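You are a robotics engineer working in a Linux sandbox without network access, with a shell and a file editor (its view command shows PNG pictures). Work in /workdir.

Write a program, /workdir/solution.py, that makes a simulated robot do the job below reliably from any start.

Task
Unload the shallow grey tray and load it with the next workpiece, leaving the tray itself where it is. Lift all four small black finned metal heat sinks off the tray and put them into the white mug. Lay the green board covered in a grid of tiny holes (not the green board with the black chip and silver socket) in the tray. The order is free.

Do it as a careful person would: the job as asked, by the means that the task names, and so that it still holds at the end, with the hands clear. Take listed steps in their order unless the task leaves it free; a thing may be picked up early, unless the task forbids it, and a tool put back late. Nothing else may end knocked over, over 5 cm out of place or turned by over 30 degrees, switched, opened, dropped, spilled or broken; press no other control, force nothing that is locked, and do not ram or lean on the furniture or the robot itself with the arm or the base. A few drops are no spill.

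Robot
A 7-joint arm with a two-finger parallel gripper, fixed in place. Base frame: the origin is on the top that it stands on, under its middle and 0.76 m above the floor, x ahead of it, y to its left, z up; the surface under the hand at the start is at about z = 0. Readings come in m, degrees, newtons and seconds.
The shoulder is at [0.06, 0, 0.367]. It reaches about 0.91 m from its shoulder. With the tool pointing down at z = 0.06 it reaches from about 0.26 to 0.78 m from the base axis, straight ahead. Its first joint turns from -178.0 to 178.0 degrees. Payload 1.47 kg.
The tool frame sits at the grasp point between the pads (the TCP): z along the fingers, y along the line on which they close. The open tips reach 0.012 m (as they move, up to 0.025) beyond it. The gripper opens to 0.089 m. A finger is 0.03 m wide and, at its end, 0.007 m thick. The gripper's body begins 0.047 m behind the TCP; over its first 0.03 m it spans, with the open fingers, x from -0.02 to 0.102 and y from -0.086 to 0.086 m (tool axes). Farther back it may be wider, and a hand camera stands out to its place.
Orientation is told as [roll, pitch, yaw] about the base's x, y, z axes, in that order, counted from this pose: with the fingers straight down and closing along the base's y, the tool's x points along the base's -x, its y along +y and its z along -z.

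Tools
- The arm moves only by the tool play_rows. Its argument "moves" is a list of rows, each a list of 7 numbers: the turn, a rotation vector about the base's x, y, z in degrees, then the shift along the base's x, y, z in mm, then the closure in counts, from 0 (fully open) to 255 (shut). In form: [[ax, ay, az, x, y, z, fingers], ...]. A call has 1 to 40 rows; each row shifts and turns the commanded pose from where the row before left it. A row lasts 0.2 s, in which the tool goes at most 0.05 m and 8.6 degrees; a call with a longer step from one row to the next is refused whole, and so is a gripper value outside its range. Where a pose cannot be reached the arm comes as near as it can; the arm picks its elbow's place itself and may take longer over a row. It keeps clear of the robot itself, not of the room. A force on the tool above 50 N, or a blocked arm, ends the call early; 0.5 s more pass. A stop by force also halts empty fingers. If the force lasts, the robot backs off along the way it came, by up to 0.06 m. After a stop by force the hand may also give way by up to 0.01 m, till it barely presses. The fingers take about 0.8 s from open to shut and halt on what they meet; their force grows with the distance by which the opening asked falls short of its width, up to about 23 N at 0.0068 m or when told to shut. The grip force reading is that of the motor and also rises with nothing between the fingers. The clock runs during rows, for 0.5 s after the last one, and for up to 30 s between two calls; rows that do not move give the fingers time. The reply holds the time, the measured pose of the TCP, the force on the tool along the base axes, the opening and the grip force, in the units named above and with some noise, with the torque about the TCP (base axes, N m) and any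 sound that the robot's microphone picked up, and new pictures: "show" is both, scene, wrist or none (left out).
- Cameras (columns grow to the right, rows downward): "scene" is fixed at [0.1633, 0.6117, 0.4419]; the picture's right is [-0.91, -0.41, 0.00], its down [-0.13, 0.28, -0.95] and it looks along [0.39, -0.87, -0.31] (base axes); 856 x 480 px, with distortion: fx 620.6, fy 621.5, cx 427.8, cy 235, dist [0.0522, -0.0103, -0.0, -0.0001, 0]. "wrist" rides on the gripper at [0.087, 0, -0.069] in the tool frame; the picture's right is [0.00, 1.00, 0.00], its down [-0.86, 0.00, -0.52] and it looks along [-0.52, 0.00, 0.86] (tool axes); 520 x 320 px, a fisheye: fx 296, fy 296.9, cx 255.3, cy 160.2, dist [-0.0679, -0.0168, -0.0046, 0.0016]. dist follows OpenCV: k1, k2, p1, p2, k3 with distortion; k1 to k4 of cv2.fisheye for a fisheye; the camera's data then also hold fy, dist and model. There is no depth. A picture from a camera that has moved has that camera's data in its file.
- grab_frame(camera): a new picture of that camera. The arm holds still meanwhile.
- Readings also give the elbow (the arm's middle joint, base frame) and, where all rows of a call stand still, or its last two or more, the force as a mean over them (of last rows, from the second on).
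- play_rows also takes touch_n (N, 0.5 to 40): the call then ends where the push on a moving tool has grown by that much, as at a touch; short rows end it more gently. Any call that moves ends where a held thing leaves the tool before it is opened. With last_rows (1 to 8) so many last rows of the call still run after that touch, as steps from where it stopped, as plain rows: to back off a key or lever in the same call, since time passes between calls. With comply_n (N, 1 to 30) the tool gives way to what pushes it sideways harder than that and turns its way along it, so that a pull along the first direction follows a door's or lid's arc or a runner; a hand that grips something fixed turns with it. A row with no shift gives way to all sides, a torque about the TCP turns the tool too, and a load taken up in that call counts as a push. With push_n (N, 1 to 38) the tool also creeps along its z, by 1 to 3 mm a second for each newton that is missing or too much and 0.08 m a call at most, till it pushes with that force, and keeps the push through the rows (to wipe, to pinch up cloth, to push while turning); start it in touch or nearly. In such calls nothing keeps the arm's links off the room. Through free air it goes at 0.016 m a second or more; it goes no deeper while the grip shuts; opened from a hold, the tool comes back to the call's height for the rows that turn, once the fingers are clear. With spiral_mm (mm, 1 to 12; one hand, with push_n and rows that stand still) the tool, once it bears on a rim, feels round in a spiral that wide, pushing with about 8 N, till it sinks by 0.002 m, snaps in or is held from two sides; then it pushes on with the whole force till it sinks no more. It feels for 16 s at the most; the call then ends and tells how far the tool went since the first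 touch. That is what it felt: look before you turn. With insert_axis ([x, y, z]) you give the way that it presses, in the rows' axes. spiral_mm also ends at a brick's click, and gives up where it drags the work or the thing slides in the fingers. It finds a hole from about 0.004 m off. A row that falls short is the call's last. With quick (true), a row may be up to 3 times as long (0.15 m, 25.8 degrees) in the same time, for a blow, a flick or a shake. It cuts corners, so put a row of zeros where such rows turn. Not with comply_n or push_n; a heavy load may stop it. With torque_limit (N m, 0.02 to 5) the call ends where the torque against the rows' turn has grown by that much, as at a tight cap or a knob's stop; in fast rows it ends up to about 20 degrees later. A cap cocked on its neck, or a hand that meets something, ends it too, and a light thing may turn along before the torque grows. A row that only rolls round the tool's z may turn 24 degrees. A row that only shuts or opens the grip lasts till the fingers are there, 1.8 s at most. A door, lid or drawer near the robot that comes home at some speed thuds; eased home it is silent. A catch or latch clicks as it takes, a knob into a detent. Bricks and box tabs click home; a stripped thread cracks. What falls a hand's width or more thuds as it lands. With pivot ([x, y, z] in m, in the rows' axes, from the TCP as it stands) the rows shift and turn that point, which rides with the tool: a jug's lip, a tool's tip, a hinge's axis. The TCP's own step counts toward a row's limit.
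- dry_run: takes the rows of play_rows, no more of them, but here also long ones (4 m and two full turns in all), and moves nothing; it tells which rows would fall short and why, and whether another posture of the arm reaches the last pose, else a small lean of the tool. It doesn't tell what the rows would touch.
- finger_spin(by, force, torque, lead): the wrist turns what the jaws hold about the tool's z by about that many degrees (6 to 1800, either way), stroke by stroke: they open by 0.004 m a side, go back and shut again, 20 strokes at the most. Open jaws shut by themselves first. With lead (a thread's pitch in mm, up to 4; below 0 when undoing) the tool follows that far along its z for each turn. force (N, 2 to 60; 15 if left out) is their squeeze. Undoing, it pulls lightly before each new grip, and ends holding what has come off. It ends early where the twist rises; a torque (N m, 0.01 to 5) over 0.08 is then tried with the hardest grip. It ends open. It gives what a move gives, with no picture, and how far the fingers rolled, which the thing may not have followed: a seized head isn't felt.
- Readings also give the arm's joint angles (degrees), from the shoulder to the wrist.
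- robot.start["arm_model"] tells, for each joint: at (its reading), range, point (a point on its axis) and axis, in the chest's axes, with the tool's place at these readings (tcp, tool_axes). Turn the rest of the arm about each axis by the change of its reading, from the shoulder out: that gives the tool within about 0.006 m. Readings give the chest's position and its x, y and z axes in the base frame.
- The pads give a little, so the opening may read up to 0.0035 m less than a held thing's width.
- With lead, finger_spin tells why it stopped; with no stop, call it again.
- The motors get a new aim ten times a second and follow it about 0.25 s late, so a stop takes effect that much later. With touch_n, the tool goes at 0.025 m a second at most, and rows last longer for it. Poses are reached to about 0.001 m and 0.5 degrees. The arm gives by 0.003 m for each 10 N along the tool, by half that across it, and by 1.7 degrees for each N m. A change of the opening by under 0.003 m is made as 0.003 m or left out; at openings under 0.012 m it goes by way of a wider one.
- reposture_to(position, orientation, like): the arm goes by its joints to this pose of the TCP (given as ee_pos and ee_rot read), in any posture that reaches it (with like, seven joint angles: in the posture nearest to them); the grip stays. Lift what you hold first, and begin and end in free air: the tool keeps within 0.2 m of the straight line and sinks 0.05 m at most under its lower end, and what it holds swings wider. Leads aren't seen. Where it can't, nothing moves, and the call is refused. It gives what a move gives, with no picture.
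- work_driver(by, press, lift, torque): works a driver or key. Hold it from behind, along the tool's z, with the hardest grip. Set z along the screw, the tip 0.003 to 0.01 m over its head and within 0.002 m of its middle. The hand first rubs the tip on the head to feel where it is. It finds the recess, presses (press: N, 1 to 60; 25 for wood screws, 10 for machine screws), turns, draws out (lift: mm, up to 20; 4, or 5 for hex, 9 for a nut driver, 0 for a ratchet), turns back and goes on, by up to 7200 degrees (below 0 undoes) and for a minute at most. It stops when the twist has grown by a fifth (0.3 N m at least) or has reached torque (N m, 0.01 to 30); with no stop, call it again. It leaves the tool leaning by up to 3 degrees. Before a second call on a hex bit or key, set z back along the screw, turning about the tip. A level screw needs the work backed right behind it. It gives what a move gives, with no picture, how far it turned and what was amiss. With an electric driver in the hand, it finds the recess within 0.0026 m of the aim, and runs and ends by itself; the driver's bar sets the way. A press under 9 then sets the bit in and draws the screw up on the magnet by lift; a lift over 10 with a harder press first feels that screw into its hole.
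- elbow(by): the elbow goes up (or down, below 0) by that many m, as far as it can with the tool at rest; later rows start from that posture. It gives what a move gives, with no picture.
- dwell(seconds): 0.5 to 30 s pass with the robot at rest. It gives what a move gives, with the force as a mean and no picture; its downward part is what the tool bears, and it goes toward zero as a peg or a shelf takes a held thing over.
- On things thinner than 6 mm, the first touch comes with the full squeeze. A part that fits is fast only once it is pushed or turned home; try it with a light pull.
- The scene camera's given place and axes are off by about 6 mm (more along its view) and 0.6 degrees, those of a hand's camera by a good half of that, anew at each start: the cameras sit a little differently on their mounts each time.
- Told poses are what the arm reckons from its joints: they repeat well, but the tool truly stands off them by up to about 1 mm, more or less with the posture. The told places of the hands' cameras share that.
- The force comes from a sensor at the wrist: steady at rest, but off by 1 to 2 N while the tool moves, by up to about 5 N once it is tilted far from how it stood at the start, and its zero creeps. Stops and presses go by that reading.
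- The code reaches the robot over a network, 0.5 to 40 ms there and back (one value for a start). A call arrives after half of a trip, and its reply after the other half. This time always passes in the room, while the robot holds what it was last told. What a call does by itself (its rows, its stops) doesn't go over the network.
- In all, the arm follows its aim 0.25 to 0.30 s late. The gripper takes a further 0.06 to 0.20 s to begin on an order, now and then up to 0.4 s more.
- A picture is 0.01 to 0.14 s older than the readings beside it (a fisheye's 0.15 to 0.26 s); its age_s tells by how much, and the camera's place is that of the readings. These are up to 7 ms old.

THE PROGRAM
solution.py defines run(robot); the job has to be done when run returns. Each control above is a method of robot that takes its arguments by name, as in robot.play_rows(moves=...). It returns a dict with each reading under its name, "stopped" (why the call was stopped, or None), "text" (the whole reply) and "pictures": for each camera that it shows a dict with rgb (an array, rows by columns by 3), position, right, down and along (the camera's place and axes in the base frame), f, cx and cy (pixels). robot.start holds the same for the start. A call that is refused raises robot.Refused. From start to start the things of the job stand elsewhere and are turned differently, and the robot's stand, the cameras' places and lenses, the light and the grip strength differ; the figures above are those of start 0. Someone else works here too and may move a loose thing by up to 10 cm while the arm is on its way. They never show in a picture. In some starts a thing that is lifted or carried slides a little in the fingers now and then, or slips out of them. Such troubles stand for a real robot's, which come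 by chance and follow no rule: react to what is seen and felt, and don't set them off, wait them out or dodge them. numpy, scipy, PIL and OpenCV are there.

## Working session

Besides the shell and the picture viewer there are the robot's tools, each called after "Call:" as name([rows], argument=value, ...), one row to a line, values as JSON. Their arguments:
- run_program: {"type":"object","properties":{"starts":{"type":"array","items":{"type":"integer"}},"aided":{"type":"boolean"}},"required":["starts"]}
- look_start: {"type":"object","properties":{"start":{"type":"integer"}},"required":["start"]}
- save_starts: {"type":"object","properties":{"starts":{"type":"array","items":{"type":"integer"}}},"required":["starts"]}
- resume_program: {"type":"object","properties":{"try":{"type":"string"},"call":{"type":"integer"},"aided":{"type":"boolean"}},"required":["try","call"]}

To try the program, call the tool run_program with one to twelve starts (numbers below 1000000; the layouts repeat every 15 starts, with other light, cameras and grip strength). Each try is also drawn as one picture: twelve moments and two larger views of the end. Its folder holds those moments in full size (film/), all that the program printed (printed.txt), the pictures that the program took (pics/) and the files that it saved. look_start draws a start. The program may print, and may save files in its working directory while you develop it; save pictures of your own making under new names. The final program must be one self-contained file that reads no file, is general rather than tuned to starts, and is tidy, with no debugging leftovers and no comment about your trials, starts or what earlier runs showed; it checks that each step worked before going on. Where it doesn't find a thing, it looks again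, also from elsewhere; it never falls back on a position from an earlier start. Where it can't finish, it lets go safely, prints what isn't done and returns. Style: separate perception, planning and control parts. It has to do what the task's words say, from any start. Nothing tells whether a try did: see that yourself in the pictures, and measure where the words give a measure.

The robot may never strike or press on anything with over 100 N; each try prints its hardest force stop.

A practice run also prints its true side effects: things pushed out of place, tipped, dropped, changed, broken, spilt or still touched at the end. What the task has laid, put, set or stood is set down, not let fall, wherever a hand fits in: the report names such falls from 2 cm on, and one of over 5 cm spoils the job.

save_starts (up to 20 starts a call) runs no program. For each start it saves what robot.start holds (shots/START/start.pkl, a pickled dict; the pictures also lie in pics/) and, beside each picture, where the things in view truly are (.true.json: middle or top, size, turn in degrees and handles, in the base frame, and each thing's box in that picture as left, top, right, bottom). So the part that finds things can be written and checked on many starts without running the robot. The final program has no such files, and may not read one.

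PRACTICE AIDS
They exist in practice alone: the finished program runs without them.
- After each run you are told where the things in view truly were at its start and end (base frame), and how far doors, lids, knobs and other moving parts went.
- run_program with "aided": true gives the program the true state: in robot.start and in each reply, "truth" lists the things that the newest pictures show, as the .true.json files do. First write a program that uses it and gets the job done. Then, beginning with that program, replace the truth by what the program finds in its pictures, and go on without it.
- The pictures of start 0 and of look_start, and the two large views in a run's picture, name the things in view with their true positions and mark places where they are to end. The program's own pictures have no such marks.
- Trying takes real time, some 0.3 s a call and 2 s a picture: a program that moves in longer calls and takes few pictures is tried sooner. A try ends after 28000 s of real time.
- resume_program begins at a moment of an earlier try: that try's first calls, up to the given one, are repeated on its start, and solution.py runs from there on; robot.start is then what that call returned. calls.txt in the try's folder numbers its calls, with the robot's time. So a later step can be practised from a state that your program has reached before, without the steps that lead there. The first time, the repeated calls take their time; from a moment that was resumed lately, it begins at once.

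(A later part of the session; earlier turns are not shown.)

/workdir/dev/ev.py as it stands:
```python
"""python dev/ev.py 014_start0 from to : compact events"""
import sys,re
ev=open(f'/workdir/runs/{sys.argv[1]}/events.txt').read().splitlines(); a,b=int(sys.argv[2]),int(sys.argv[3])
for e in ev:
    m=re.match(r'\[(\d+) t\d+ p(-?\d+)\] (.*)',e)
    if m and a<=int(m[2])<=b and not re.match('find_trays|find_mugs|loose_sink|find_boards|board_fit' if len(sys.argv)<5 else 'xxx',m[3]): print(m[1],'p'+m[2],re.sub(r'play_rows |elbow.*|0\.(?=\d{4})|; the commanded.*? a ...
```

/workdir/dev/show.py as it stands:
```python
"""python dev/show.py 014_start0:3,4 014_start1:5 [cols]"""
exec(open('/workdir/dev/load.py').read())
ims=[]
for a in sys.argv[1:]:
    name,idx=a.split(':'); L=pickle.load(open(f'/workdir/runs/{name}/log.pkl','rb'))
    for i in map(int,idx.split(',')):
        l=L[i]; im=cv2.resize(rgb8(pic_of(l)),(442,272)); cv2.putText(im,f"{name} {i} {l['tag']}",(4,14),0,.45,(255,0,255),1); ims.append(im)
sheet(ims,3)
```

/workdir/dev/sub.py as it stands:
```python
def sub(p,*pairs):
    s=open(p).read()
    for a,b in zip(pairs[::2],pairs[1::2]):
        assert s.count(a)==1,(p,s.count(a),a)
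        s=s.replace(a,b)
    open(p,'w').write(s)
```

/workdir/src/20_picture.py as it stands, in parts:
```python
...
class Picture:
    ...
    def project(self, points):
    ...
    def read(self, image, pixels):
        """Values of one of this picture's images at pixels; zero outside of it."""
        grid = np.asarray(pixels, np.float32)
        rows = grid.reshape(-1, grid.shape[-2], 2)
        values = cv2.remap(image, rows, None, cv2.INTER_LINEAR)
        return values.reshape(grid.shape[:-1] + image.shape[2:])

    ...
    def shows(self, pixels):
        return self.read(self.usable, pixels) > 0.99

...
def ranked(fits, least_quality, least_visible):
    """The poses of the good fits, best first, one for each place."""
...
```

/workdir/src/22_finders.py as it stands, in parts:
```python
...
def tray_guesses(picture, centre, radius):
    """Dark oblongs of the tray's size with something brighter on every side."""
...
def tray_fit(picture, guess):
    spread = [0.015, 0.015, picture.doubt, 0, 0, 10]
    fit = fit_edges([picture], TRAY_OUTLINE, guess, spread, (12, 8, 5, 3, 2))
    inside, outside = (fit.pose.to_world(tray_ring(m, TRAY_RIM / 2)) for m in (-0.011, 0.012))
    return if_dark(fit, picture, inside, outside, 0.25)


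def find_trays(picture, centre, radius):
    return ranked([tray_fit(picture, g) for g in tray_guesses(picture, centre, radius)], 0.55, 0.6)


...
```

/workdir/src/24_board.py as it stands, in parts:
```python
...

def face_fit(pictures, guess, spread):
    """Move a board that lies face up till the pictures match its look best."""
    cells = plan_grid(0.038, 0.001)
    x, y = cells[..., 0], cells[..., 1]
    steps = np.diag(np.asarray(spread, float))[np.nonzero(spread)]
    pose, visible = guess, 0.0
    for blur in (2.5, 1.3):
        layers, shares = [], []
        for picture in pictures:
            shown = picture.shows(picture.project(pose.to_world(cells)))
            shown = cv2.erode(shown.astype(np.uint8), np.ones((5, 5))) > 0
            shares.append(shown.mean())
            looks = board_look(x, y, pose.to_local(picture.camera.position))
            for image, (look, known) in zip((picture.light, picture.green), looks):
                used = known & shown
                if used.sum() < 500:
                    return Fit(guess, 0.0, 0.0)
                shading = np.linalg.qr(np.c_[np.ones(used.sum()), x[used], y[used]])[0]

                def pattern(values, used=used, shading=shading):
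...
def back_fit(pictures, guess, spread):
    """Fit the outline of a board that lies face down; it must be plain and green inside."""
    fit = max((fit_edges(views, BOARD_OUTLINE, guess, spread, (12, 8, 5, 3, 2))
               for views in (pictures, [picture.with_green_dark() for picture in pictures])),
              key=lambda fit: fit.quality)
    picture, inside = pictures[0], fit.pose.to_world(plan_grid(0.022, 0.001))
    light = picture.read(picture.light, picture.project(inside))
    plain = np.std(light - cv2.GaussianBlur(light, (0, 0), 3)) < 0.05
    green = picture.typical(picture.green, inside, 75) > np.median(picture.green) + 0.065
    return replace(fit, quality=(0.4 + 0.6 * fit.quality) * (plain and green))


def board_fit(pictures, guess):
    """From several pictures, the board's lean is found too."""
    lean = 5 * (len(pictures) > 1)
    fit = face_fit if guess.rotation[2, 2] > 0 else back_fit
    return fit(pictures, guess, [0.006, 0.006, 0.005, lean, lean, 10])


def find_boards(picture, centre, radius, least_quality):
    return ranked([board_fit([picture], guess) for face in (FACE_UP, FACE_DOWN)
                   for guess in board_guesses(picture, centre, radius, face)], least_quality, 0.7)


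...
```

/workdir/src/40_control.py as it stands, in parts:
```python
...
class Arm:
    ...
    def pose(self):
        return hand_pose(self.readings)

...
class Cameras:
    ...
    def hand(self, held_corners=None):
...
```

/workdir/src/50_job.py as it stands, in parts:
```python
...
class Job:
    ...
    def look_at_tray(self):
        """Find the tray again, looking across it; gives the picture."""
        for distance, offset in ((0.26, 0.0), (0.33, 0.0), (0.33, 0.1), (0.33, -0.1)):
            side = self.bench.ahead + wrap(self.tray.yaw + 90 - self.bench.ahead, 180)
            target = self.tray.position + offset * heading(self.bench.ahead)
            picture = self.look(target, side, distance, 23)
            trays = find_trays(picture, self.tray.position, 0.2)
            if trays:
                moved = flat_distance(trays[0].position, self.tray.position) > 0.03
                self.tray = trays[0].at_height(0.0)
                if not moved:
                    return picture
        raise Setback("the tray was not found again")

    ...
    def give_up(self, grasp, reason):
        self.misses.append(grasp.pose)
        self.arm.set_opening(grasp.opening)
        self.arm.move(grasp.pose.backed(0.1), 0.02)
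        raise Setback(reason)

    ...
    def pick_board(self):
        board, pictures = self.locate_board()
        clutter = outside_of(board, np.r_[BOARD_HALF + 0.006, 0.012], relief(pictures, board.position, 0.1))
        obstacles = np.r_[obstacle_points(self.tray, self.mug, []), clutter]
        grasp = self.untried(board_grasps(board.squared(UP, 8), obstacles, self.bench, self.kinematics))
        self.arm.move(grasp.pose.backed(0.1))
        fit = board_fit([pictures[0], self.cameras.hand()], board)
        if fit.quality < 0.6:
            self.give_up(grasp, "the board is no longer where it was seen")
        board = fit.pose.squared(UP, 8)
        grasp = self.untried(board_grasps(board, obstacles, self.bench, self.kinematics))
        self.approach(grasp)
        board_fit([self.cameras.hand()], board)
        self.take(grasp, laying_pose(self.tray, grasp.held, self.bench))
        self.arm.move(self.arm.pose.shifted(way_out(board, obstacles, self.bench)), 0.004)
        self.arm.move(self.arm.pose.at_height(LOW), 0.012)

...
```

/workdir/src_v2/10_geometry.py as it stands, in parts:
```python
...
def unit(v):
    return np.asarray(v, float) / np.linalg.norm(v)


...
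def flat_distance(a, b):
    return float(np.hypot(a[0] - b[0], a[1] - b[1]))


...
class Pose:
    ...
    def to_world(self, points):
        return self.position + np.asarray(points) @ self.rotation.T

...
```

```bash
cd /workdir && python - <<'EOF'
exec(open('dev/sub.py').read())
sub('src/24_board.py','''    light = picture.read(picture.light, picture.project(inside))
    plain = np.std(light - cv2.GaussianBlur(light, (0, 0), 3)) < 0.05
''','''    pixels = picture.project(inside)
    light = picture.read(picture.light, pixels)
    grain = (light - cv2.GaussianBlur(light, (0, 0), 3))[well_shown(picture, pixels)]
    plain = len(grain) > 500 and np.std(grain) < 0.05
''','''            shown = picture.shows(picture.project(pose.to_world(cells)))
            shown = cv2.erode(shown.astype(np.uint8), np.ones((5, 5))) > 0
''','''            shown = well_shown(picture, picture.project(pose.to_world(cells)))
''','''def face_fit(''','''def well_shown(picture, pixels):
    """Which cells of a grid the picture shows together with their neighbours."""
    return cv2.erode(picture.shows(pixels).astype(np.uint8), np.ones((5, 5))) > 0


def face_fit(''','''def find_boards(''','''def board_is_gone(picture, board):
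    """Whether a close picture shows the board's place, and the board is not there."""
    fit = board_fit([picture], board)
    return fit.visible > 0.5 and (fit.quality < 0.5
                                  or flat_distance(fit.pose.position, board.position) > 0.008)


def find_boards(''')
sub('src/50_job.py','''        board_fit([self.cameras.hand()], board)
''','''        if board_is_gone(self.cameras.hand(), board):
            self.give_up(grasp, "the board is no longer where it was seen")
''')
EOF
dev/inject.sh "()" "(1,2)" 11 "(0.07,0.40)" "(0.03,0.46)"
```

```text
1537 solution.py
```

Call:
run_program(starts=[46,47,48,49,50,51,60,53], aided=true)

```text
start 46: the program ran to its end; ended at 336 s after 222 calls; force stops 0; side effects: none; picture: runs/016_start46/film.png
truly, at the start (base frame, m): heat sink middle [0.309, 0.37, 0.012], turned -135.0 degrees; mug middle [0.611, 0.231, 0.048], turned 15.0 degrees; heat sink middle [0.334, 0.345, 0.012], turned -135.0 degrees; heat sink middle [0.359, 0.32, 0.012], turned -135.0 degrees; heat sink middle [0.384, 0.295, 0.012], turned -135.0 degrees; perforated prototyping board middle [0.613, 0.585, 0.013], turned -126.0 degrees; grey battery tray top [0.346, 0.332, 0.003], turned -45.0 degrees; grey battery tray middle [0.346, 0.332, 0.006], turned -45.0 degrees; blue case latch middle [0.448, 0.52, 0.036], turned to 24.0 degrees (shut 0.0, open 168.0); battery holder bag middle [0.496, 0.319, 0.008], turned 58.0 degrees; buzzer bag middle [0.456, 0.472, 0.006], turned -42.0 degrees; white mini breadboard middle [0.484, 0.425, 0.006], turned -131.0 degrees
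truly, at the end (base frame, m): mug middle [0.611, 0.231, 0.048], turned 15.0 degrees; heat sink middle [0.595, 0.226, 0.063], turned -40.0 degrees; perforated prototyping board middle [0.349, 0.33, 0.011], turned -134.0 degrees; grey battery tray top [0.346, 0.332, 0.003], turned -45.0 degrees; grey battery tray middle [0.346, 0.332, 0.006], turned -45.0 degrees; battery holder bag middle [0.496, 0.319, 0.008], turned 58.0 degrees; white mini breadboard middle [0.484, 0.425, 0.006], turned -131.0 degrees; buzzer bag middle [0.455, 0.473, 0.006], turned -41.0 degrees; blue case latch middle [0.448, 0.52, 0.036], turned to 24.0 degrees (shut 0.0, open 168.0); clear parts case middle [0.492, 0.473, 0.019], turned -128.0 degrees; tilt sensor bag middle [0.504, 0.497, 0.004], turned 130.0 degrees; jumper wire bag middle [0.568, 0.43, 0.023], turned -128.0 degrees; usb lead bag middle [0.593, 0.413, 0.027], turned -128.0 degrees; parts case lid middle [0.592, 0.407, 0.015], turned to 191.4 degrees (shut 0.0, open 194.0); push button bag middle [0.504, 0.534, 0.006], turned -7.0 degrees; micro servo bag middle [0.594, 0.448, 0.032], turned -46.0 degrees
truly, parts that move: blue case latch turns from 0 (shut) to 168 (open) degrees: 24 at the start, 24 to 24 on the way, 24 at the end; parts case lid turns from 0 (shut) to 194 (open) degrees: 191.4 at the start, 191.4 to 191.4 on the way, 191.4 at the end; brown box flap turns from 0 (shut) to 150 (open) degrees: -0 at the start, -0 to -0 on the way, -0 at the end
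Setback: the heat sink is no longer where it was seen.
Setback: it slipped out of the fingers.
Setback: it slipped out of the fingers.

start 47: the program ran to its end; ended at 325 s after 216 calls; force stops 0; side effects: none; picture: runs/016_start47/film.png
truly, at the start (base frame, m): heat sink middle [0.53, 0.043, 0.012], turned 180.0 degrees; mug middle [0.645, -0.269, 0.048], turned -30.0 degrees; heat sink middle [0.53, 0.008, 0.012], turned 180.0 degrees; heat sink middle [0.53, -0.028, 0.012], turned 180.0 degrees; heat sink middle [0.53, -0.063, 0.012], turned 180.0 degrees; perforated prototyping board middle [0.897, -0.021, 0.013], turned -172.0 degrees; grey battery tray top [0.53, -0.01, 0.003], turned -90.0 degrees; grey battery tray middle [0.53, -0.01, 0.006], turned -90.0 degrees; black laptop middle [0.401, -0.242, 0.011], turned -134.0 degrees; battery holder bag middle [0.626, -0.125, 0.008], turned 13.0 degrees; laptop lid middle [0.393, -0.397, 0.138], turned to 106.0 degrees (shut 0.0, open 125.0); enter key middle [0.279, -0.247, 0.022], slid to -0.0 (shut 0.0, open 0.002); white mini breadboard middle [0.693, -0.043, 0.006], turned -177.0 degrees; 220 ohm resistor bag middle [0.705, -0.2, 0.02], turned -131.0 degrees; buzzer bag middle [0.706, 0.01, 0.006], turned -87.0 degrees; 1 kilohm resistor bag middle [0.722, -0.202, 0.017], turned -90.0 degrees
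truly, at the end (base frame, m): mug middle [0.645, -0.269, 0.048], turned -30.0 degrees; perforated prototyping board middle [0.527, -0.013, 0.011], turned 180.0 degrees; grey battery tray top [0.528, -0.01, 0.003], turned -90.0 degrees; grey battery tray middle [0.528, -0.01, 0.006], turned -90.0 degrees; battery holder bag middle [0.626, -0.125, 0.008], turned 13.0 degrees; white mini breadboard middle [0.693, -0.041, 0.006], turned -177.0 degrees; buzzer bag middle [0.7, 0.016, 0.006], turned -89.0 degrees; blue case latch middle [0.735, 0.052, 0.036], turned to 24.0 degrees (shut 0.0, open 168.0); clear parts case middle [0.733, -0.012, 0.019], turned -173.0 degrees; jumper wire bag middle [0.756, -0.097, 0.023], turned -173.0 degrees; tilt sensor bag middle [0.762, -0.005, 0.004], turned 87.0 degrees; push button bag middle [0.777, 0.021, 0.006], turned -60.0 degrees; usb lead bag middle [0.762, -0.126, 0.026], turned -173.0 degrees; parts case lid middle [0.757, -0.129, 0.015], turned to 191.4 degrees (shut 0.0, open 194.0); 220 ohm resistor bag middle [0.706, -0.2, 0.02], turned -131.0 degrees; micro servo bag middle [0.787, -0.103, 0.031], turned -91.0 degrees
truly, parts that move: laptop lid turns from 0 (shut) to 125 (open) degrees: 106 at the start, 106 to 106 on the way, 106 at the end; enter key slides from 0 (shut) to 2 (open) mm: -0 at the start, -0 to -0 on the way, -0 at the end; blue case latch turns from 0 (shut) to 168 (open) degrees: 24 at the start, 24 to 24 on the way, 24 at the end; parts case lid turns from 0 (shut) to 194 (open) degrees: 191.4 at the start, 191.4 to 191.4 on the way, 191.4 at the end; brown box flap turns from 0 (shut) to 150 (open) degrees: -0 at the start, -0 to -0 on the way, -0 at the end
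Setback: it slipped out of the fingers.
Setback: it slipped out of the fingers.

start 48: the program ran to its end; ended at 292 s after 189 calls; force stops 0; side effects: none; picture: runs/016_start48/film.png
truly, at the start (base frame, m): heat sink middle [0.309, 0.37, 0.012], turned -135.0 degrees; mug middle [0.611, 0.231, 0.048], turned 15.0 degrees; heat sink middle [0.334, 0.345, 0.012], turned -135.0 degrees; heat sink middle [0.359, 0.32, 0.012], turned -135.0 degrees; heat sink middle [0.384, 0.295, 0.012], turned -135.0 degrees; perforated prototyping board middle [0.613, 0.585, 0.013], turned -126.0 degrees; grey battery tray top [0.346, 0.332, 0.003], turned -45.0 degrees; laptop lid middle [0.523, -0.038, 0.138], turned to 106.0 degrees (shut 0.0, open 125.0); black laptop middle [0.419, 0.077, 0.011], turned -89.0 degrees; enter key middle [0.337, -0.012, 0.022], slid to -0.0 (shut 0.0, open 0.002); grey battery tray middle [0.346, 0.332, 0.006], turned -45.0 degrees
truly, at the end (base frame, m): mug middle [0.611, 0.231, 0.048], turned 15.0 degrees; heat sink middle [0.593, 0.226, 0.063], turned -132.0 degrees; perforated prototyping board middle [0.347, 0.328, 0.011], turned -135.0 degrees; grey battery tray top [0.348, 0.334, 0.003], turned -45.0 degrees; grey battery tray middle [0.348, 0.334, 0.006], turned -45.0 degrees; battery holder bag middle [0.496, 0.319, 0.008], turned 58.0 degrees; white mini breadboard middle [0.483, 0.426, 0.006], turned -132.0 degrees; buzzer bag middle [0.456, 0.473, 0.006], turned -43.0 degrees; blue case latch middle [0.448, 0.522, 0.036], turned to 24.0 degrees (shut 0.0, open 168.0); clear parts case middle [0.492, 0.474, 0.019], turned -129.0 degrees; jumper wire bag middle [0.567, 0.431, 0.023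], turned -129.0 degrees; tilt sensor bag middle [0.504, 0.5, 0.004], turned 130.0 degrees; usb lead bag middle [0.592, 0.414, 0.027], turned -128.0 degrees; parts case lid middle [0.59, 0.408, 0.015], turned to 191.4 degrees (shut 0.0, open 194.0); push button bag middle [0.504, 0.531, 0.006], turned -6.0 degrees; 220 ohm resistor bag middle [0.605, 0.322, 0.02], turned -86.0 degrees
truly, parts that move: laptop lid turns from 0 (shut) to 125 (open) degrees: 106 at the start, 106 to 106 on the way, 106 at the end; enter key slides from 0 (shut) to 2 (open) mm: -0 at the start, -0 to -0 on the way, -0 at the end; blue case latch turns from 0 (shut) to 168 (open) degrees: 24 at the start, 24 to 24 on the way, 24 at the end; parts case lid turns from 0 (shut) to 194 (open) degrees: 191.4 at the start, 191.4 to 191.4 on the way, 191.4 at the end; brown box flap turns from 0 (shut) to 150 (open) degrees: -0 at the start, -0 to -0 on the way, -0 at the end
Setback: the heat sink is no longer where it was seen.
Setback: it slipped out of the fingers.

start 49: the program ran to its end; ended at 320 s after 210 calls; force stops 0; side effects: none; picture: runs/016_start49/film.png
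truly, at the start (base frame, m): heat sink middle [0.53, 0.043, 0.012], turned 180.0 degrees; mug middle [0.645, -0.269, 0.048], turned -30.0 degrees; heat sink middle [0.53, 0.008, 0.012], turned 180.0 degrees; heat sink middle [0.53, -0.028, 0.012], turned 180.0 degrees; heat sink middle [0.53, -0.063, 0.012], turned 180.0 degrees; perforated prototyping board middle [0.897, -0.021, 0.013], turned -172.0 degrees; grey battery tray top [0.53, -0.01, 0.003], turned -90.0 degrees; laptop lid middle [0.393, -0.397, 0.138], turned to 106.0 degrees (shut 0.0, open 125.0); black laptop middle [0.401, -0.242, 0.011], turned -134.0 degrees; grey battery tray middle [0.53, -0.01, 0.006], turned -90.0 degrees; enter key middle [0.279, -0.247, 0.022], slid to -0.0 (shut 0.0, open 0.002); battery holder bag middle [0.626, -0.125, 0.008], turned 13.0 degrees
truly, at the end (base frame, m): mug middle [0.645, -0.269, 0.048], turned -30.0 degrees; heat sink middle [0.629, -0.26, 0.063], turned 179.0 degrees; perforated prototyping board middle [0.529, -0.014, 0.011], turned -180.0 degrees; grey battery tray top [0.53, -0.01, 0.003], turned -90.0 degrees; grey battery tray middle [0.53, -0.01, 0.006], turned -90.0 degrees; battery holder bag middle [0.626, -0.125, 0.008], turned 13.0 degrees; white mini breadboard middle [0.693, -0.042, 0.006], turned -177.0 degrees; buzzer bag middle [0.706, 0.012, 0.006], turned -87.0 degrees; blue case latch middle [0.735, 0.051, 0.036], turned to 24.0 degrees (shut 0.0, open 168.0); clear parts case middle [0.733, -0.013, 0.019], turned -173.0 degrees; jumper wire bag middle [0.756, -0.097, 0.023], turned -173.0 degrees; tilt sensor bag middle [0.759, -0.003, 0.004], turned 85.0 degrees; usb lead bag middle [0.762, -0.127, 0.027], turned -173.0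 degrees; push button bag middle [0.782, 0.019, 0.006], turned -51.0 degrees; parts case lid middle [0.756, -0.13, 0.015], turned to 191.4 degrees (shut 0.0, open 194.0); 220 ohm resistor bag middle [0.706, -0.2, 0.02], turned -131.0 degrees
truly, parts that move: laptop lid turns from 0 (shut) to 125 (open) degrees: 106 at the start, 106 to 106 on the way, 106 at the end; enter key slides from 0 (shut) to 2 (open) mm: -0 at the start, -0 to -0 on the way, -0 at the end; blue case latch turns from 0 (shut) to 168 (open) degrees: 24 at the start, 24 to 24 on the way, 24 at the end; parts case lid turns from 0 (shut) to 194 (open) degrees: 191.4 at the start, 191.4 to 191.4 on the way, 191.4 at the end; brown box flap turns from 0 (shut) to 150 (open) degrees: -0 at the start, -0 to -0 on the way, -0 at the end
Setback: it slipped out of the fingers.
Setback: it slipped out of the fingers.

start 50: the program ran to its end; ended at 320 s after 238 calls; force stops 0; side effects: none; picture: runs/016_start50/film.png
truly, at the start (base frame, m): heat sink middle [0.309, 0.37, 0.012], turned -135.0 degrees; mug middle [0.611, 0.231, 0.048], turned 15.0 degrees; heat sink middle [0.334, 0.345, 0.012], turned -135.0 degrees; heat sink middle [0.359, 0.32, 0.012], turned -135.0 degrees; heat sink middle [0.384, 0.295, 0.012], turned -135.0 degrees; perforated prototyping board middle [0.613, 0.585, 0.013], turned -126.0 degrees; grey battery tray top [0.346, 0.332, 0.003], turned -45.0 degrees; notebook middle [0.594, 0.099, 0.565], turned -131.0 degrees; grey battery tray middle [0.346, 0.332, 0.006], turned -45.0 degrees; battery holder bag middle [0.496, 0.319, 0.008], turned 58.0 degrees; torch middle [0.403, -0.049, 0.58], turned -125.0 degrees; white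 mini breadboard middle [0.484, 0.425, 0.006], turned -131.0 degrees; lamp head middle [0.816, 0.354, 0.336], turned to -0.0 degrees (shut 0.0, open 50.0); blue case latch middle [0.448, 0.52, 0.036], turned to 24.0 degrees (shut 0.0, open 168.0); 220 ohm resistor bag middle [0.605, 0.322, 0.02], turned -86.0 degrees; jumper wire bag middle [0.568, 0.43, 0.023], turned -128.0 degrees
truly, at the end (base frame, m): mug middle [0.611, 0.231, 0.048], turned 15.0 degrees; heat sink middle [0.594, 0.226, 0.063], turned -130.0 degrees; perforated prototyping board middle [0.394, 0.383, 0.007], turned -141.0 degrees; grey battery tray top [0.346, 0.332, 0.003], turned -45.0 degrees; grey battery tray middle [0.346, 0.332, 0.006], turned -45.0 degrees; battery holder bag middle [0.496, 0.319, 0.008], turned 58.0 degrees; white mini breadboard middle [0.484, 0.425, 0.006], turned -131.0 degrees; buzzer bag middle [0.456, 0.472, 0.006], turned -42.0 degrees; blue case latch middle [0.448, 0.52, 0.036], turned to 24.0 degrees (shut 0.0, open 168.0); black laptop middle [0.419, 0.077, 0.011], turned -89.0 degrees; clear parts case middle [0.493, 0.473, 0.019], turned -128.0 degrees; jumper wire bag middle [0.568, 0.43, 0.023], turned -128.0 degrees; 220 ohm resistor bag middle [0.605, 0.322, 0.02], turned -86.0 degrees; tilt sensor bag middle [0.504, 0.499, 0.004], turned 131.0 degrees; usb lead bag middle [0.593, 0.414, 0.027], turned -128.0 degrees; parts case lid middle [0.592, 0.408, 0.015], turned to 191.4 degrees (shut 0.0, open 194.0)
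truly, parts that move: lamp head turns from 0 (shut) to 50 (open) degrees: -0 at the start, -0 to -0 on the way, -0 at the end; blue case latch turns from 0 (shut) to 168 (open) degrees: 24 at the start, 24 to 24 on the way, 24 at the end; parts case lid turns from 0 (shut) to 194 (open) degrees: 191.4 at the start, 191.4 to 191.4 on the way, 191.4 at the end; laptop lid turns from 0 (shut) to 125 (open) degrees: 106 at the start, 106 to 106 on the way, 106 at the end; brown box flap turns from 0 (shut) to 150 (open) degrees: -0 at the start, -0 to -0 on the way, -0 at the end
Setback: the heat sink is no longer where it was seen.
Setback: it slipped out of the fingers.
Setback: the tray was not found again.
Setback: the tray was not found again.
Setback: the tray was not found again.
Setback: the tray was not found again.
Setback: the tray was not found again.
Setback: the tray was not found again.
Setback: the tray was not found again.
Not done: the perforated board is not in the tray.

start 51: the program ran to its end; ended at 282 s after 188 calls; force stops 0; side effects: none; picture: runs/016_start51/film.png
truly, at the start (base frame, m): heat sink middle [0.53, 0.043, 0.012], turned 180.0 degrees; mug middle [0.645, -0.269, 0.048], turned -30.0 degrees; heat sink middle [0.53, 0.008, 0.012], turned 180.0 degrees; heat sink middle [0.53, -0.028, 0.012], turned 180.0 degrees; heat sink middle [0.53, -0.063, 0.012], turned 180.0 degrees; perforated prototyping board middle [0.897, -0.021, 0.013], turned -172.0 degrees; grey battery tray top [0.53, -0.01, 0.003], turned -90.0 degrees
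truly, at the end (base frame, m): mug middle [0.646, -0.269, 0.048], turned -29.0 degrees; heat sink middle [0.629, -0.258, 0.063], turned 179.0 degrees; perforated prototyping board middle [0.534, -0.009, 0.011], turned 180.0 degrees; grey battery tray top [0.53, -0.01, 0.003], turned -90.0 degrees; grey battery tray middle [0.53, -0.01, 0.006], turned -90.0 degrees; battery holder bag middle [0.626, -0.125, 0.008], turned 13.0 degrees; white mini breadboard middle [0.693, -0.043, 0.006], turned -177.0 degrees; buzzer bag middle [0.706, 0.01, 0.006], turned -87.0 degrees; blue case latch middle [0.735, 0.05, 0.036], turned to 24.0 degrees (shut 0.0, open 168.0); clear parts case middle [0.733, -0.014, 0.019], turned -173.0 degrees; tilt sensor bag middle [0.759, -0.004, 0.004], turned 86.0 degrees; jumper wire bag middle [0.756, -0.098, 0.023], turned -173.0 degrees; usb lead bag middle [0.762, -0.128, 0.027], turned -173.0 degrees; push button bag middle [0.783, 0.021, 0.006], turned -55.0 degrees; parts case lid middle [0.756, -0.131, 0.015], turned to 191.4 degrees (shut 0.0, open 194.0); micro servo bag middle [0.787, -0.103, 0.032], turned -91.0 degrees
truly, parts that move: blue case latch turns from 0 (shut) to 168 (open) degrees: 24 at the start, 24 to 24 on the way, 24 at the end; parts case lid turns from 0 (shut) to 194 (open) degrees: 191.4 at the start, 191.4 to 191.4 on the way, 191.4 at the end; brown box flap turns from 0 (shut) to 150 (open) degrees: -0 at the start, -0 to -0 on the way, -0 at the end
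Setback: the heat sink is no longer where it was seen.
Setback: it slipped out of the fingers.
Setback: it slipped out of the fingers.

start 60: the program ran to its end; ended at 333 s after 218 calls; force stops 0; side effects: none; picture: runs/016_start60/film.png
truly, at the start (base frame, m): heat sink middle [0.43, 0.043, 0.012], turned 180.0 degrees; mug middle [0.545, -0.269, 0.048], turned -30.0 degrees; heat sink middle [0.43, 0.008, 0.012], turned 180.0 degrees; heat sink middle [0.43, -0.028, 0.012], turned 180.0 degrees; heat sink middle [0.438, -0.069, 0.012], turned 176.0 degrees; perforated prototyping board middle [0.797, -0.021, 0.013], turned -172.0 degrees; grey battery tray top [0.43, -0.01, 0.003], turned -90.0 degrees; grey battery tray middle [0.43, -0.01, 0.006], turned -90.0 degrees; battery holder bag middle [0.526, -0.125, 0.008], turned 13.0 degrees; white mini breadboard middle [0.593, -0.043, 0.006], turned -177.0 degrees; lamp head middle [0.777, -0.327, 0.336], turned to -0.0 degrees (shut 0.0, open 50.0); blue case latch middle [0.635, 0.05, 0.036], turned to 24.0 degrees (shut 0.0, open 168.0); jumper wire bag middle [0.656, -0.098, 0.023], turned -173.0 degrees; usb lead bag middle [0.662, -0.127, 0.027], turned -173.0 degrees; 220 ohm resistor bag middle [0.605, -0.2, 0.02], turned -131.0 degrees; buzzer bag middle [0.606, 0.011, 0.006], turned -87.0 degrees
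truly, at the end (base frame, m): mug middle [0.545, -0.269, 0.048], turned -30.0 degrees; heat sink middle [0.531, -0.256, 0.063], turned -92.0 degrees; perforated prototyping board middle [0.431, -0.011, 0.011], turned 180.0 degrees; grey battery tray top [0.431, -0.01, 0.003], turned -90.0 degrees; grey battery tray middle [0.431, -0.01, 0.006], turned -90.0 degrees; battery holder bag middle [0.526, -0.125, 0.008], turned 13.0 degrees; white mini breadboard middle [0.593, -0.043, 0.006], turned -177.0 degrees; buzzer bag middle [0.606, 0.011, 0.006], turned -87.0 degrees; blue case latch middle [0.635, 0.05, 0.036], turned to 24.0 degrees (shut 0.0, open 168.0); clear parts case middle [0.633, -0.014, 0.019], turned -173.0 degrees; jumper wire bag middle [0.656, -0.098, 0.023], turned -173.0 degrees; tilt sensor bag middle [0.659, -0.004, 0.004], turned 86.0 degrees; push button bag middle [0.682, 0.018, 0.006], turned -51.0 degrees; usb lead bag middle [0.662, -0.128, 0.027], turned -173.0 degrees; parts case lid middle [0.656, -0.131, 0.015], turned to 191.4 degrees (shut 0.0, open 194.0); micro servo bag middle [0.687, -0.103, 0.032], turned -91.0 degrees
truly, parts that move: lamp head turns from 0 (shut) to 50 (open) degrees: -0 at the start, -0 to -0 on the way, -0 at the end; blue case latch turns from 0 (shut) to 168 (open) degrees: 24 at the start, 24 to 24 on the way, 24 at the end; parts case lid turns from 0 (shut) to 194 (open) degrees: 191.4 at the start, 191.4 to 191.4 on the way, 191.4 at the end; brown box flap turns from 0 (shut) to 150 (open) degrees: -0 at the start, -0 to -0 on the way, -0 at the end
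Setback: the heat sink is no longer where it was seen.
Setback: it slipped out of the fingers.
Setback: the board is no longer where it was seen.

start 53: the program ran to its end; ended at 314 s after 214 calls; force stops 0; side effects: none; picture: runs/016_start53/film.png
truly, at the start (base frame, m): heat sink middle [0.53, 0.043, 0.012], turned -180.0 degrees; mug middle [0.646, -0.269, 0.048], turned -30.0 degrees; heat sink middle [0.53, 0.008, 0.012], turned -180.0 degrees; heat sink middle [0.53, -0.028, 0.012], turned -180.0 degrees; heat sink middle [0.53, -0.063, 0.012], turned -180.0 degrees; perforated prototyping board middle [0.897, -0.02, 0.013], turned -171.0 degrees; grey battery tray top [0.53, -0.01, 0.003], turned -90.0 degrees; grey battery tray middle [0.53, -0.01, 0.006], turned -90.0 degrees
truly, at the end (base frame, m): mug middle [0.646, -0.269, 0.048], turned -30.0 degrees; heat sink middle [0.631, -0.258, 0.063], turned 179.0 degrees; perforated prototyping board middle [0.53, -0.01, 0.011], turned 0.0 degrees; grey battery tray top [0.53, -0.01, 0.003], turned -90.0 degrees; grey battery tray middle [0.53, -0.01, 0.006], turned -90.0 degrees; battery holder bag middle [0.626, -0.125, 0.008], turned 13.0 degrees; white mini breadboard middle [0.693, -0.042, 0.006], turned -176.0 degrees; buzzer bag middle [0.706, 0.011, 0.006], turned -87.0 degrees; blue case latch middle [0.735, 0.051, 0.036], turned to 24.0 degrees (shut 0.0, open 168.0); clear parts case middle [0.733, -0.014, 0.019], turned -173.0 degrees; tilt sensor bag middle [0.759, -0.004, 0.004], turned 86.0 degrees; jumper wire bag middle [0.756, -0.098, 0.023], turned -173.0 degrees; push button bag middle [0.782, 0.018, 0.006], turned -51.0 degrees; usb lead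 bag middle [0.762, -0.127, 0.027], turned -173.0 degrees; parts case lid middle [0.756, -0.13, 0.015], turned to 191.4 degrees (shut 0.0, open 194.0); micro servo bag middle [0.787, -0.103, 0.032], turned -91.0 degrees
truly, parts that move: blue case latch turns from 0 (shut) to 168 (open) degrees: 24 at the start, 24 to 24 on the way, 24 at the end; parts case lid turns from 0 (shut) to 194 (open) degrees: 191.4 at the start, 191.4 to 191.4 on the way, 191.4 at the end; brown box flap turns from 0 (shut) to 150 (open) degrees: -0 at the start, -0 to -0 on the way, -0 at the end
Setback: it slipped out of the fingers.
Setback: it slipped out of the fingers.
The perforated board is in the tray, but it lies face down.
```

```bash
cd /workdir && python dev/ev.py 016_start60 31 45 all | grep -v "find_\|feel" | cut -c1-110 | awk '!s[$3$4$5$6$7]++' | head -30; python dev/ev.py 016_start48 31 45 | cut -c1-120;  python dev/show.py 016_start50:31,32 016_start60:33,36,37,38
```

```text
143 p31 board_fit -> F(P(7967,-0186,0096 y9 t0) q0.87 v0.84)
144 p31 stopped in row 10: the force on the tool changed by as much as was ask at [ 0.774 -0.038  0.034] o=013
145 p31 grip -> True o=0024
145 p31 way_out -> [0002 0.007  0.004 ]
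148 p31 INJECTED the held thing left the tool at [ 0.502 -0.026  0.09 ] o=0.0 
148 p31 PRINT Setback: it slipped out of the fingers.
154 p32 board_in -> None
167 p36 board_fit -> F(P(5885,-0017,0119 y8 t3) q0.72 v1.00)
167 p36 board_fit -> F(P(5824,0511,0133 y10 t6) q0.56 v1.00)
167 p36 board_fit -> F(P(5779,-0162,-0260 y98 t22) q0.36 v1.00)
167 p36 board_fit -> F(P(5884,-0017,0120 y8 t4) q0.72 v1.00)
167 p36 board_fit -> F(P(5825,0510,0127 y10 t8) q0.56 v1.00)
167 p36 locate_board -> [P(5885,-0017,0119 y8 t3) [pic pic pic]]
167 p36 untried -> G(P(6133,0017,0379 y93 t0) o0.014 c1.76)
170 p37 board_fit -> F(P(5895,-0010,0109 y8 t2) q0.69 v1.00)
170 p37 untried -> G(P(6143,0024,0369 y93 t0) o0.014 c2.50)
175 p38 board_fit -> F(P(5887,-0090,0039 y8 t0) q0.63 v0.70)
176 p38 PRINT Setback: the board is no longer where it was seen.
194 p43 board_fit -> F(P(5884,-0015,0116 y8 t3) q0.73 v1.00)
194 p43 board_fit -> F(P(5820,0511,0106 y10 t10) q0.55 v1.00)
194 p43 board_fit -> F(P(5804,-0148,-0174 y99 t24) q0.36 v1.00)
194 p43 board_fit -> F(P(5883,-0016,0115 y8 t3) q0.73 v1.00)
194 p43 board_fit -> F(P(5535,-0392,-0587 y97 t4) q0.09 v1.00)
194 p43 locate_board -> [P(5883,-0016,0115 y8 t3) [pic pic pic]]
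194 p43 untried -> G(P(6150,-0119,0375 y93 t0) o0.014 c-0.36)
197 p44 board_fit -> F(P(5893,-0009,0102 y8 t2) q0.73 v1.00)
197 p44 untried -> G(P(6160,-0111,0362 y93 t0) o0.014 c-0.09)
202 p45 board_fit -> F(P(5896,-0025,0098 y7 t0) q0.73 v0.83)
204 p45 way_out -> [ 0033 -0062  0.004 ]
154 p31 board_in -> None
166 p35 locate_board -> [P(4649,4560,0165 y40 t9) [pic pic pic]]
166 p35 untried -> G(P(4806,4693,0462 y125 t9) o0.014 c-1.12)
169 p36 untried -> G(P(4837,4716,0392 y125 t0) o0.014 c-0.73)
172 p36 feel -> 0008
175 p37 feel -> 0009
176 p37 grip -> True o=0023
176 p37 way_out -> [-0022  0066  0.004 ]
181 p38 tray_fit -> F(P(3463,3301,0000 y135 t0) q0.93 v0.46)
183 p38 stopped in row 16: the force on the tool changed by as much as was ask at [0.364 0.348 0.034] o=0023 
183 p38 feel -> 0072
189 p39 board_in -> P(3497,3301,0145 y45 t0)
189 p39 END
```

View /tmp/c.png

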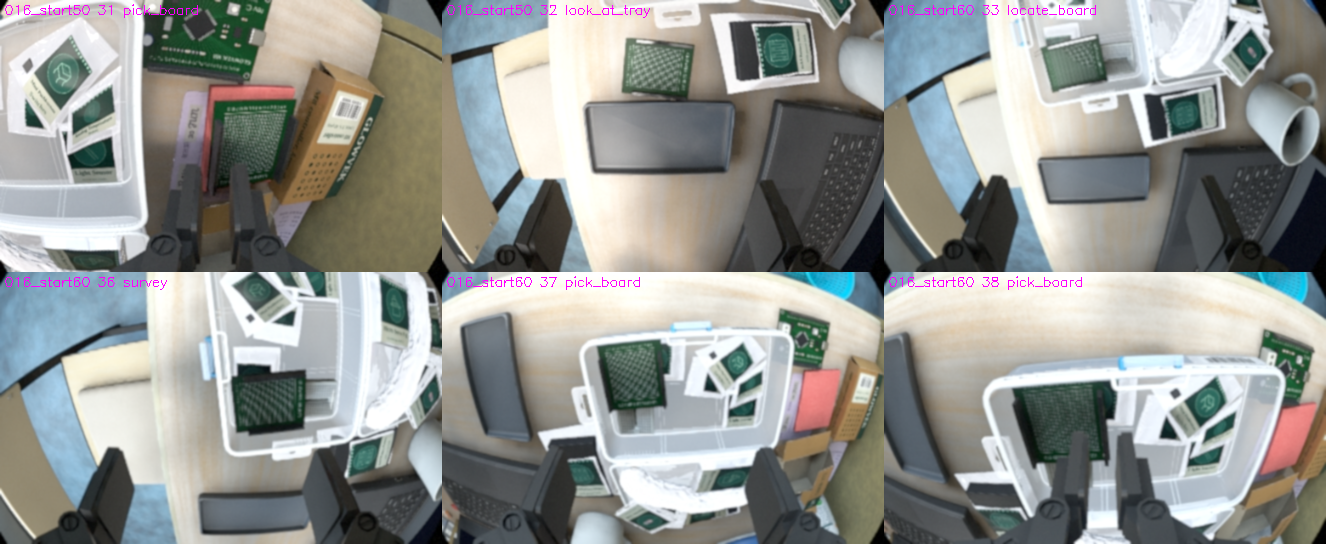

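```bash
cd /workdir && python - <<'EOF'
exec(open('dev/sub.py').read())
sub('src/24_board.py','''    return fit.visible > 0.5 and (fit.quality < 0.5
                                  or flat_distance(fit.pose.position, board.position) > 0.008)
''','''    aside = np.cross(fit.pose.position - board.position, unit(board.position - picture.camera.position))
    return fit.visible > 0.5 and (fit.quality < 0.5 or np.linalg.norm(aside) > 0.006)
''')
sub('src/22_finders.py','''def find_trays(picture, centre, radius):
    return ranked([tray_fit(picture, g) for g in tray_guesses(picture, centre, radius)], 0.55, 0.6)
''','''def find_trays(picture, centre, radius, *last_seen):
    guesses = [*last_seen, *tray_guesses(picture, centre, radius)]
    return ranked([tray_fit(picture, guess) for guess in guesses], 0.55, 0.6)
''')
sub('src/50_job.py','find_trays(picture, self.tray.position, 0.2)','find_trays(picture, self.tray.position, 0.2, self.tray)')
EOF
dev/inject.sh "(1,3)" "(1,)" 23 "(0.03,0.36)" "(0.25,0.46)"
```

```text
1538 solution.py
```

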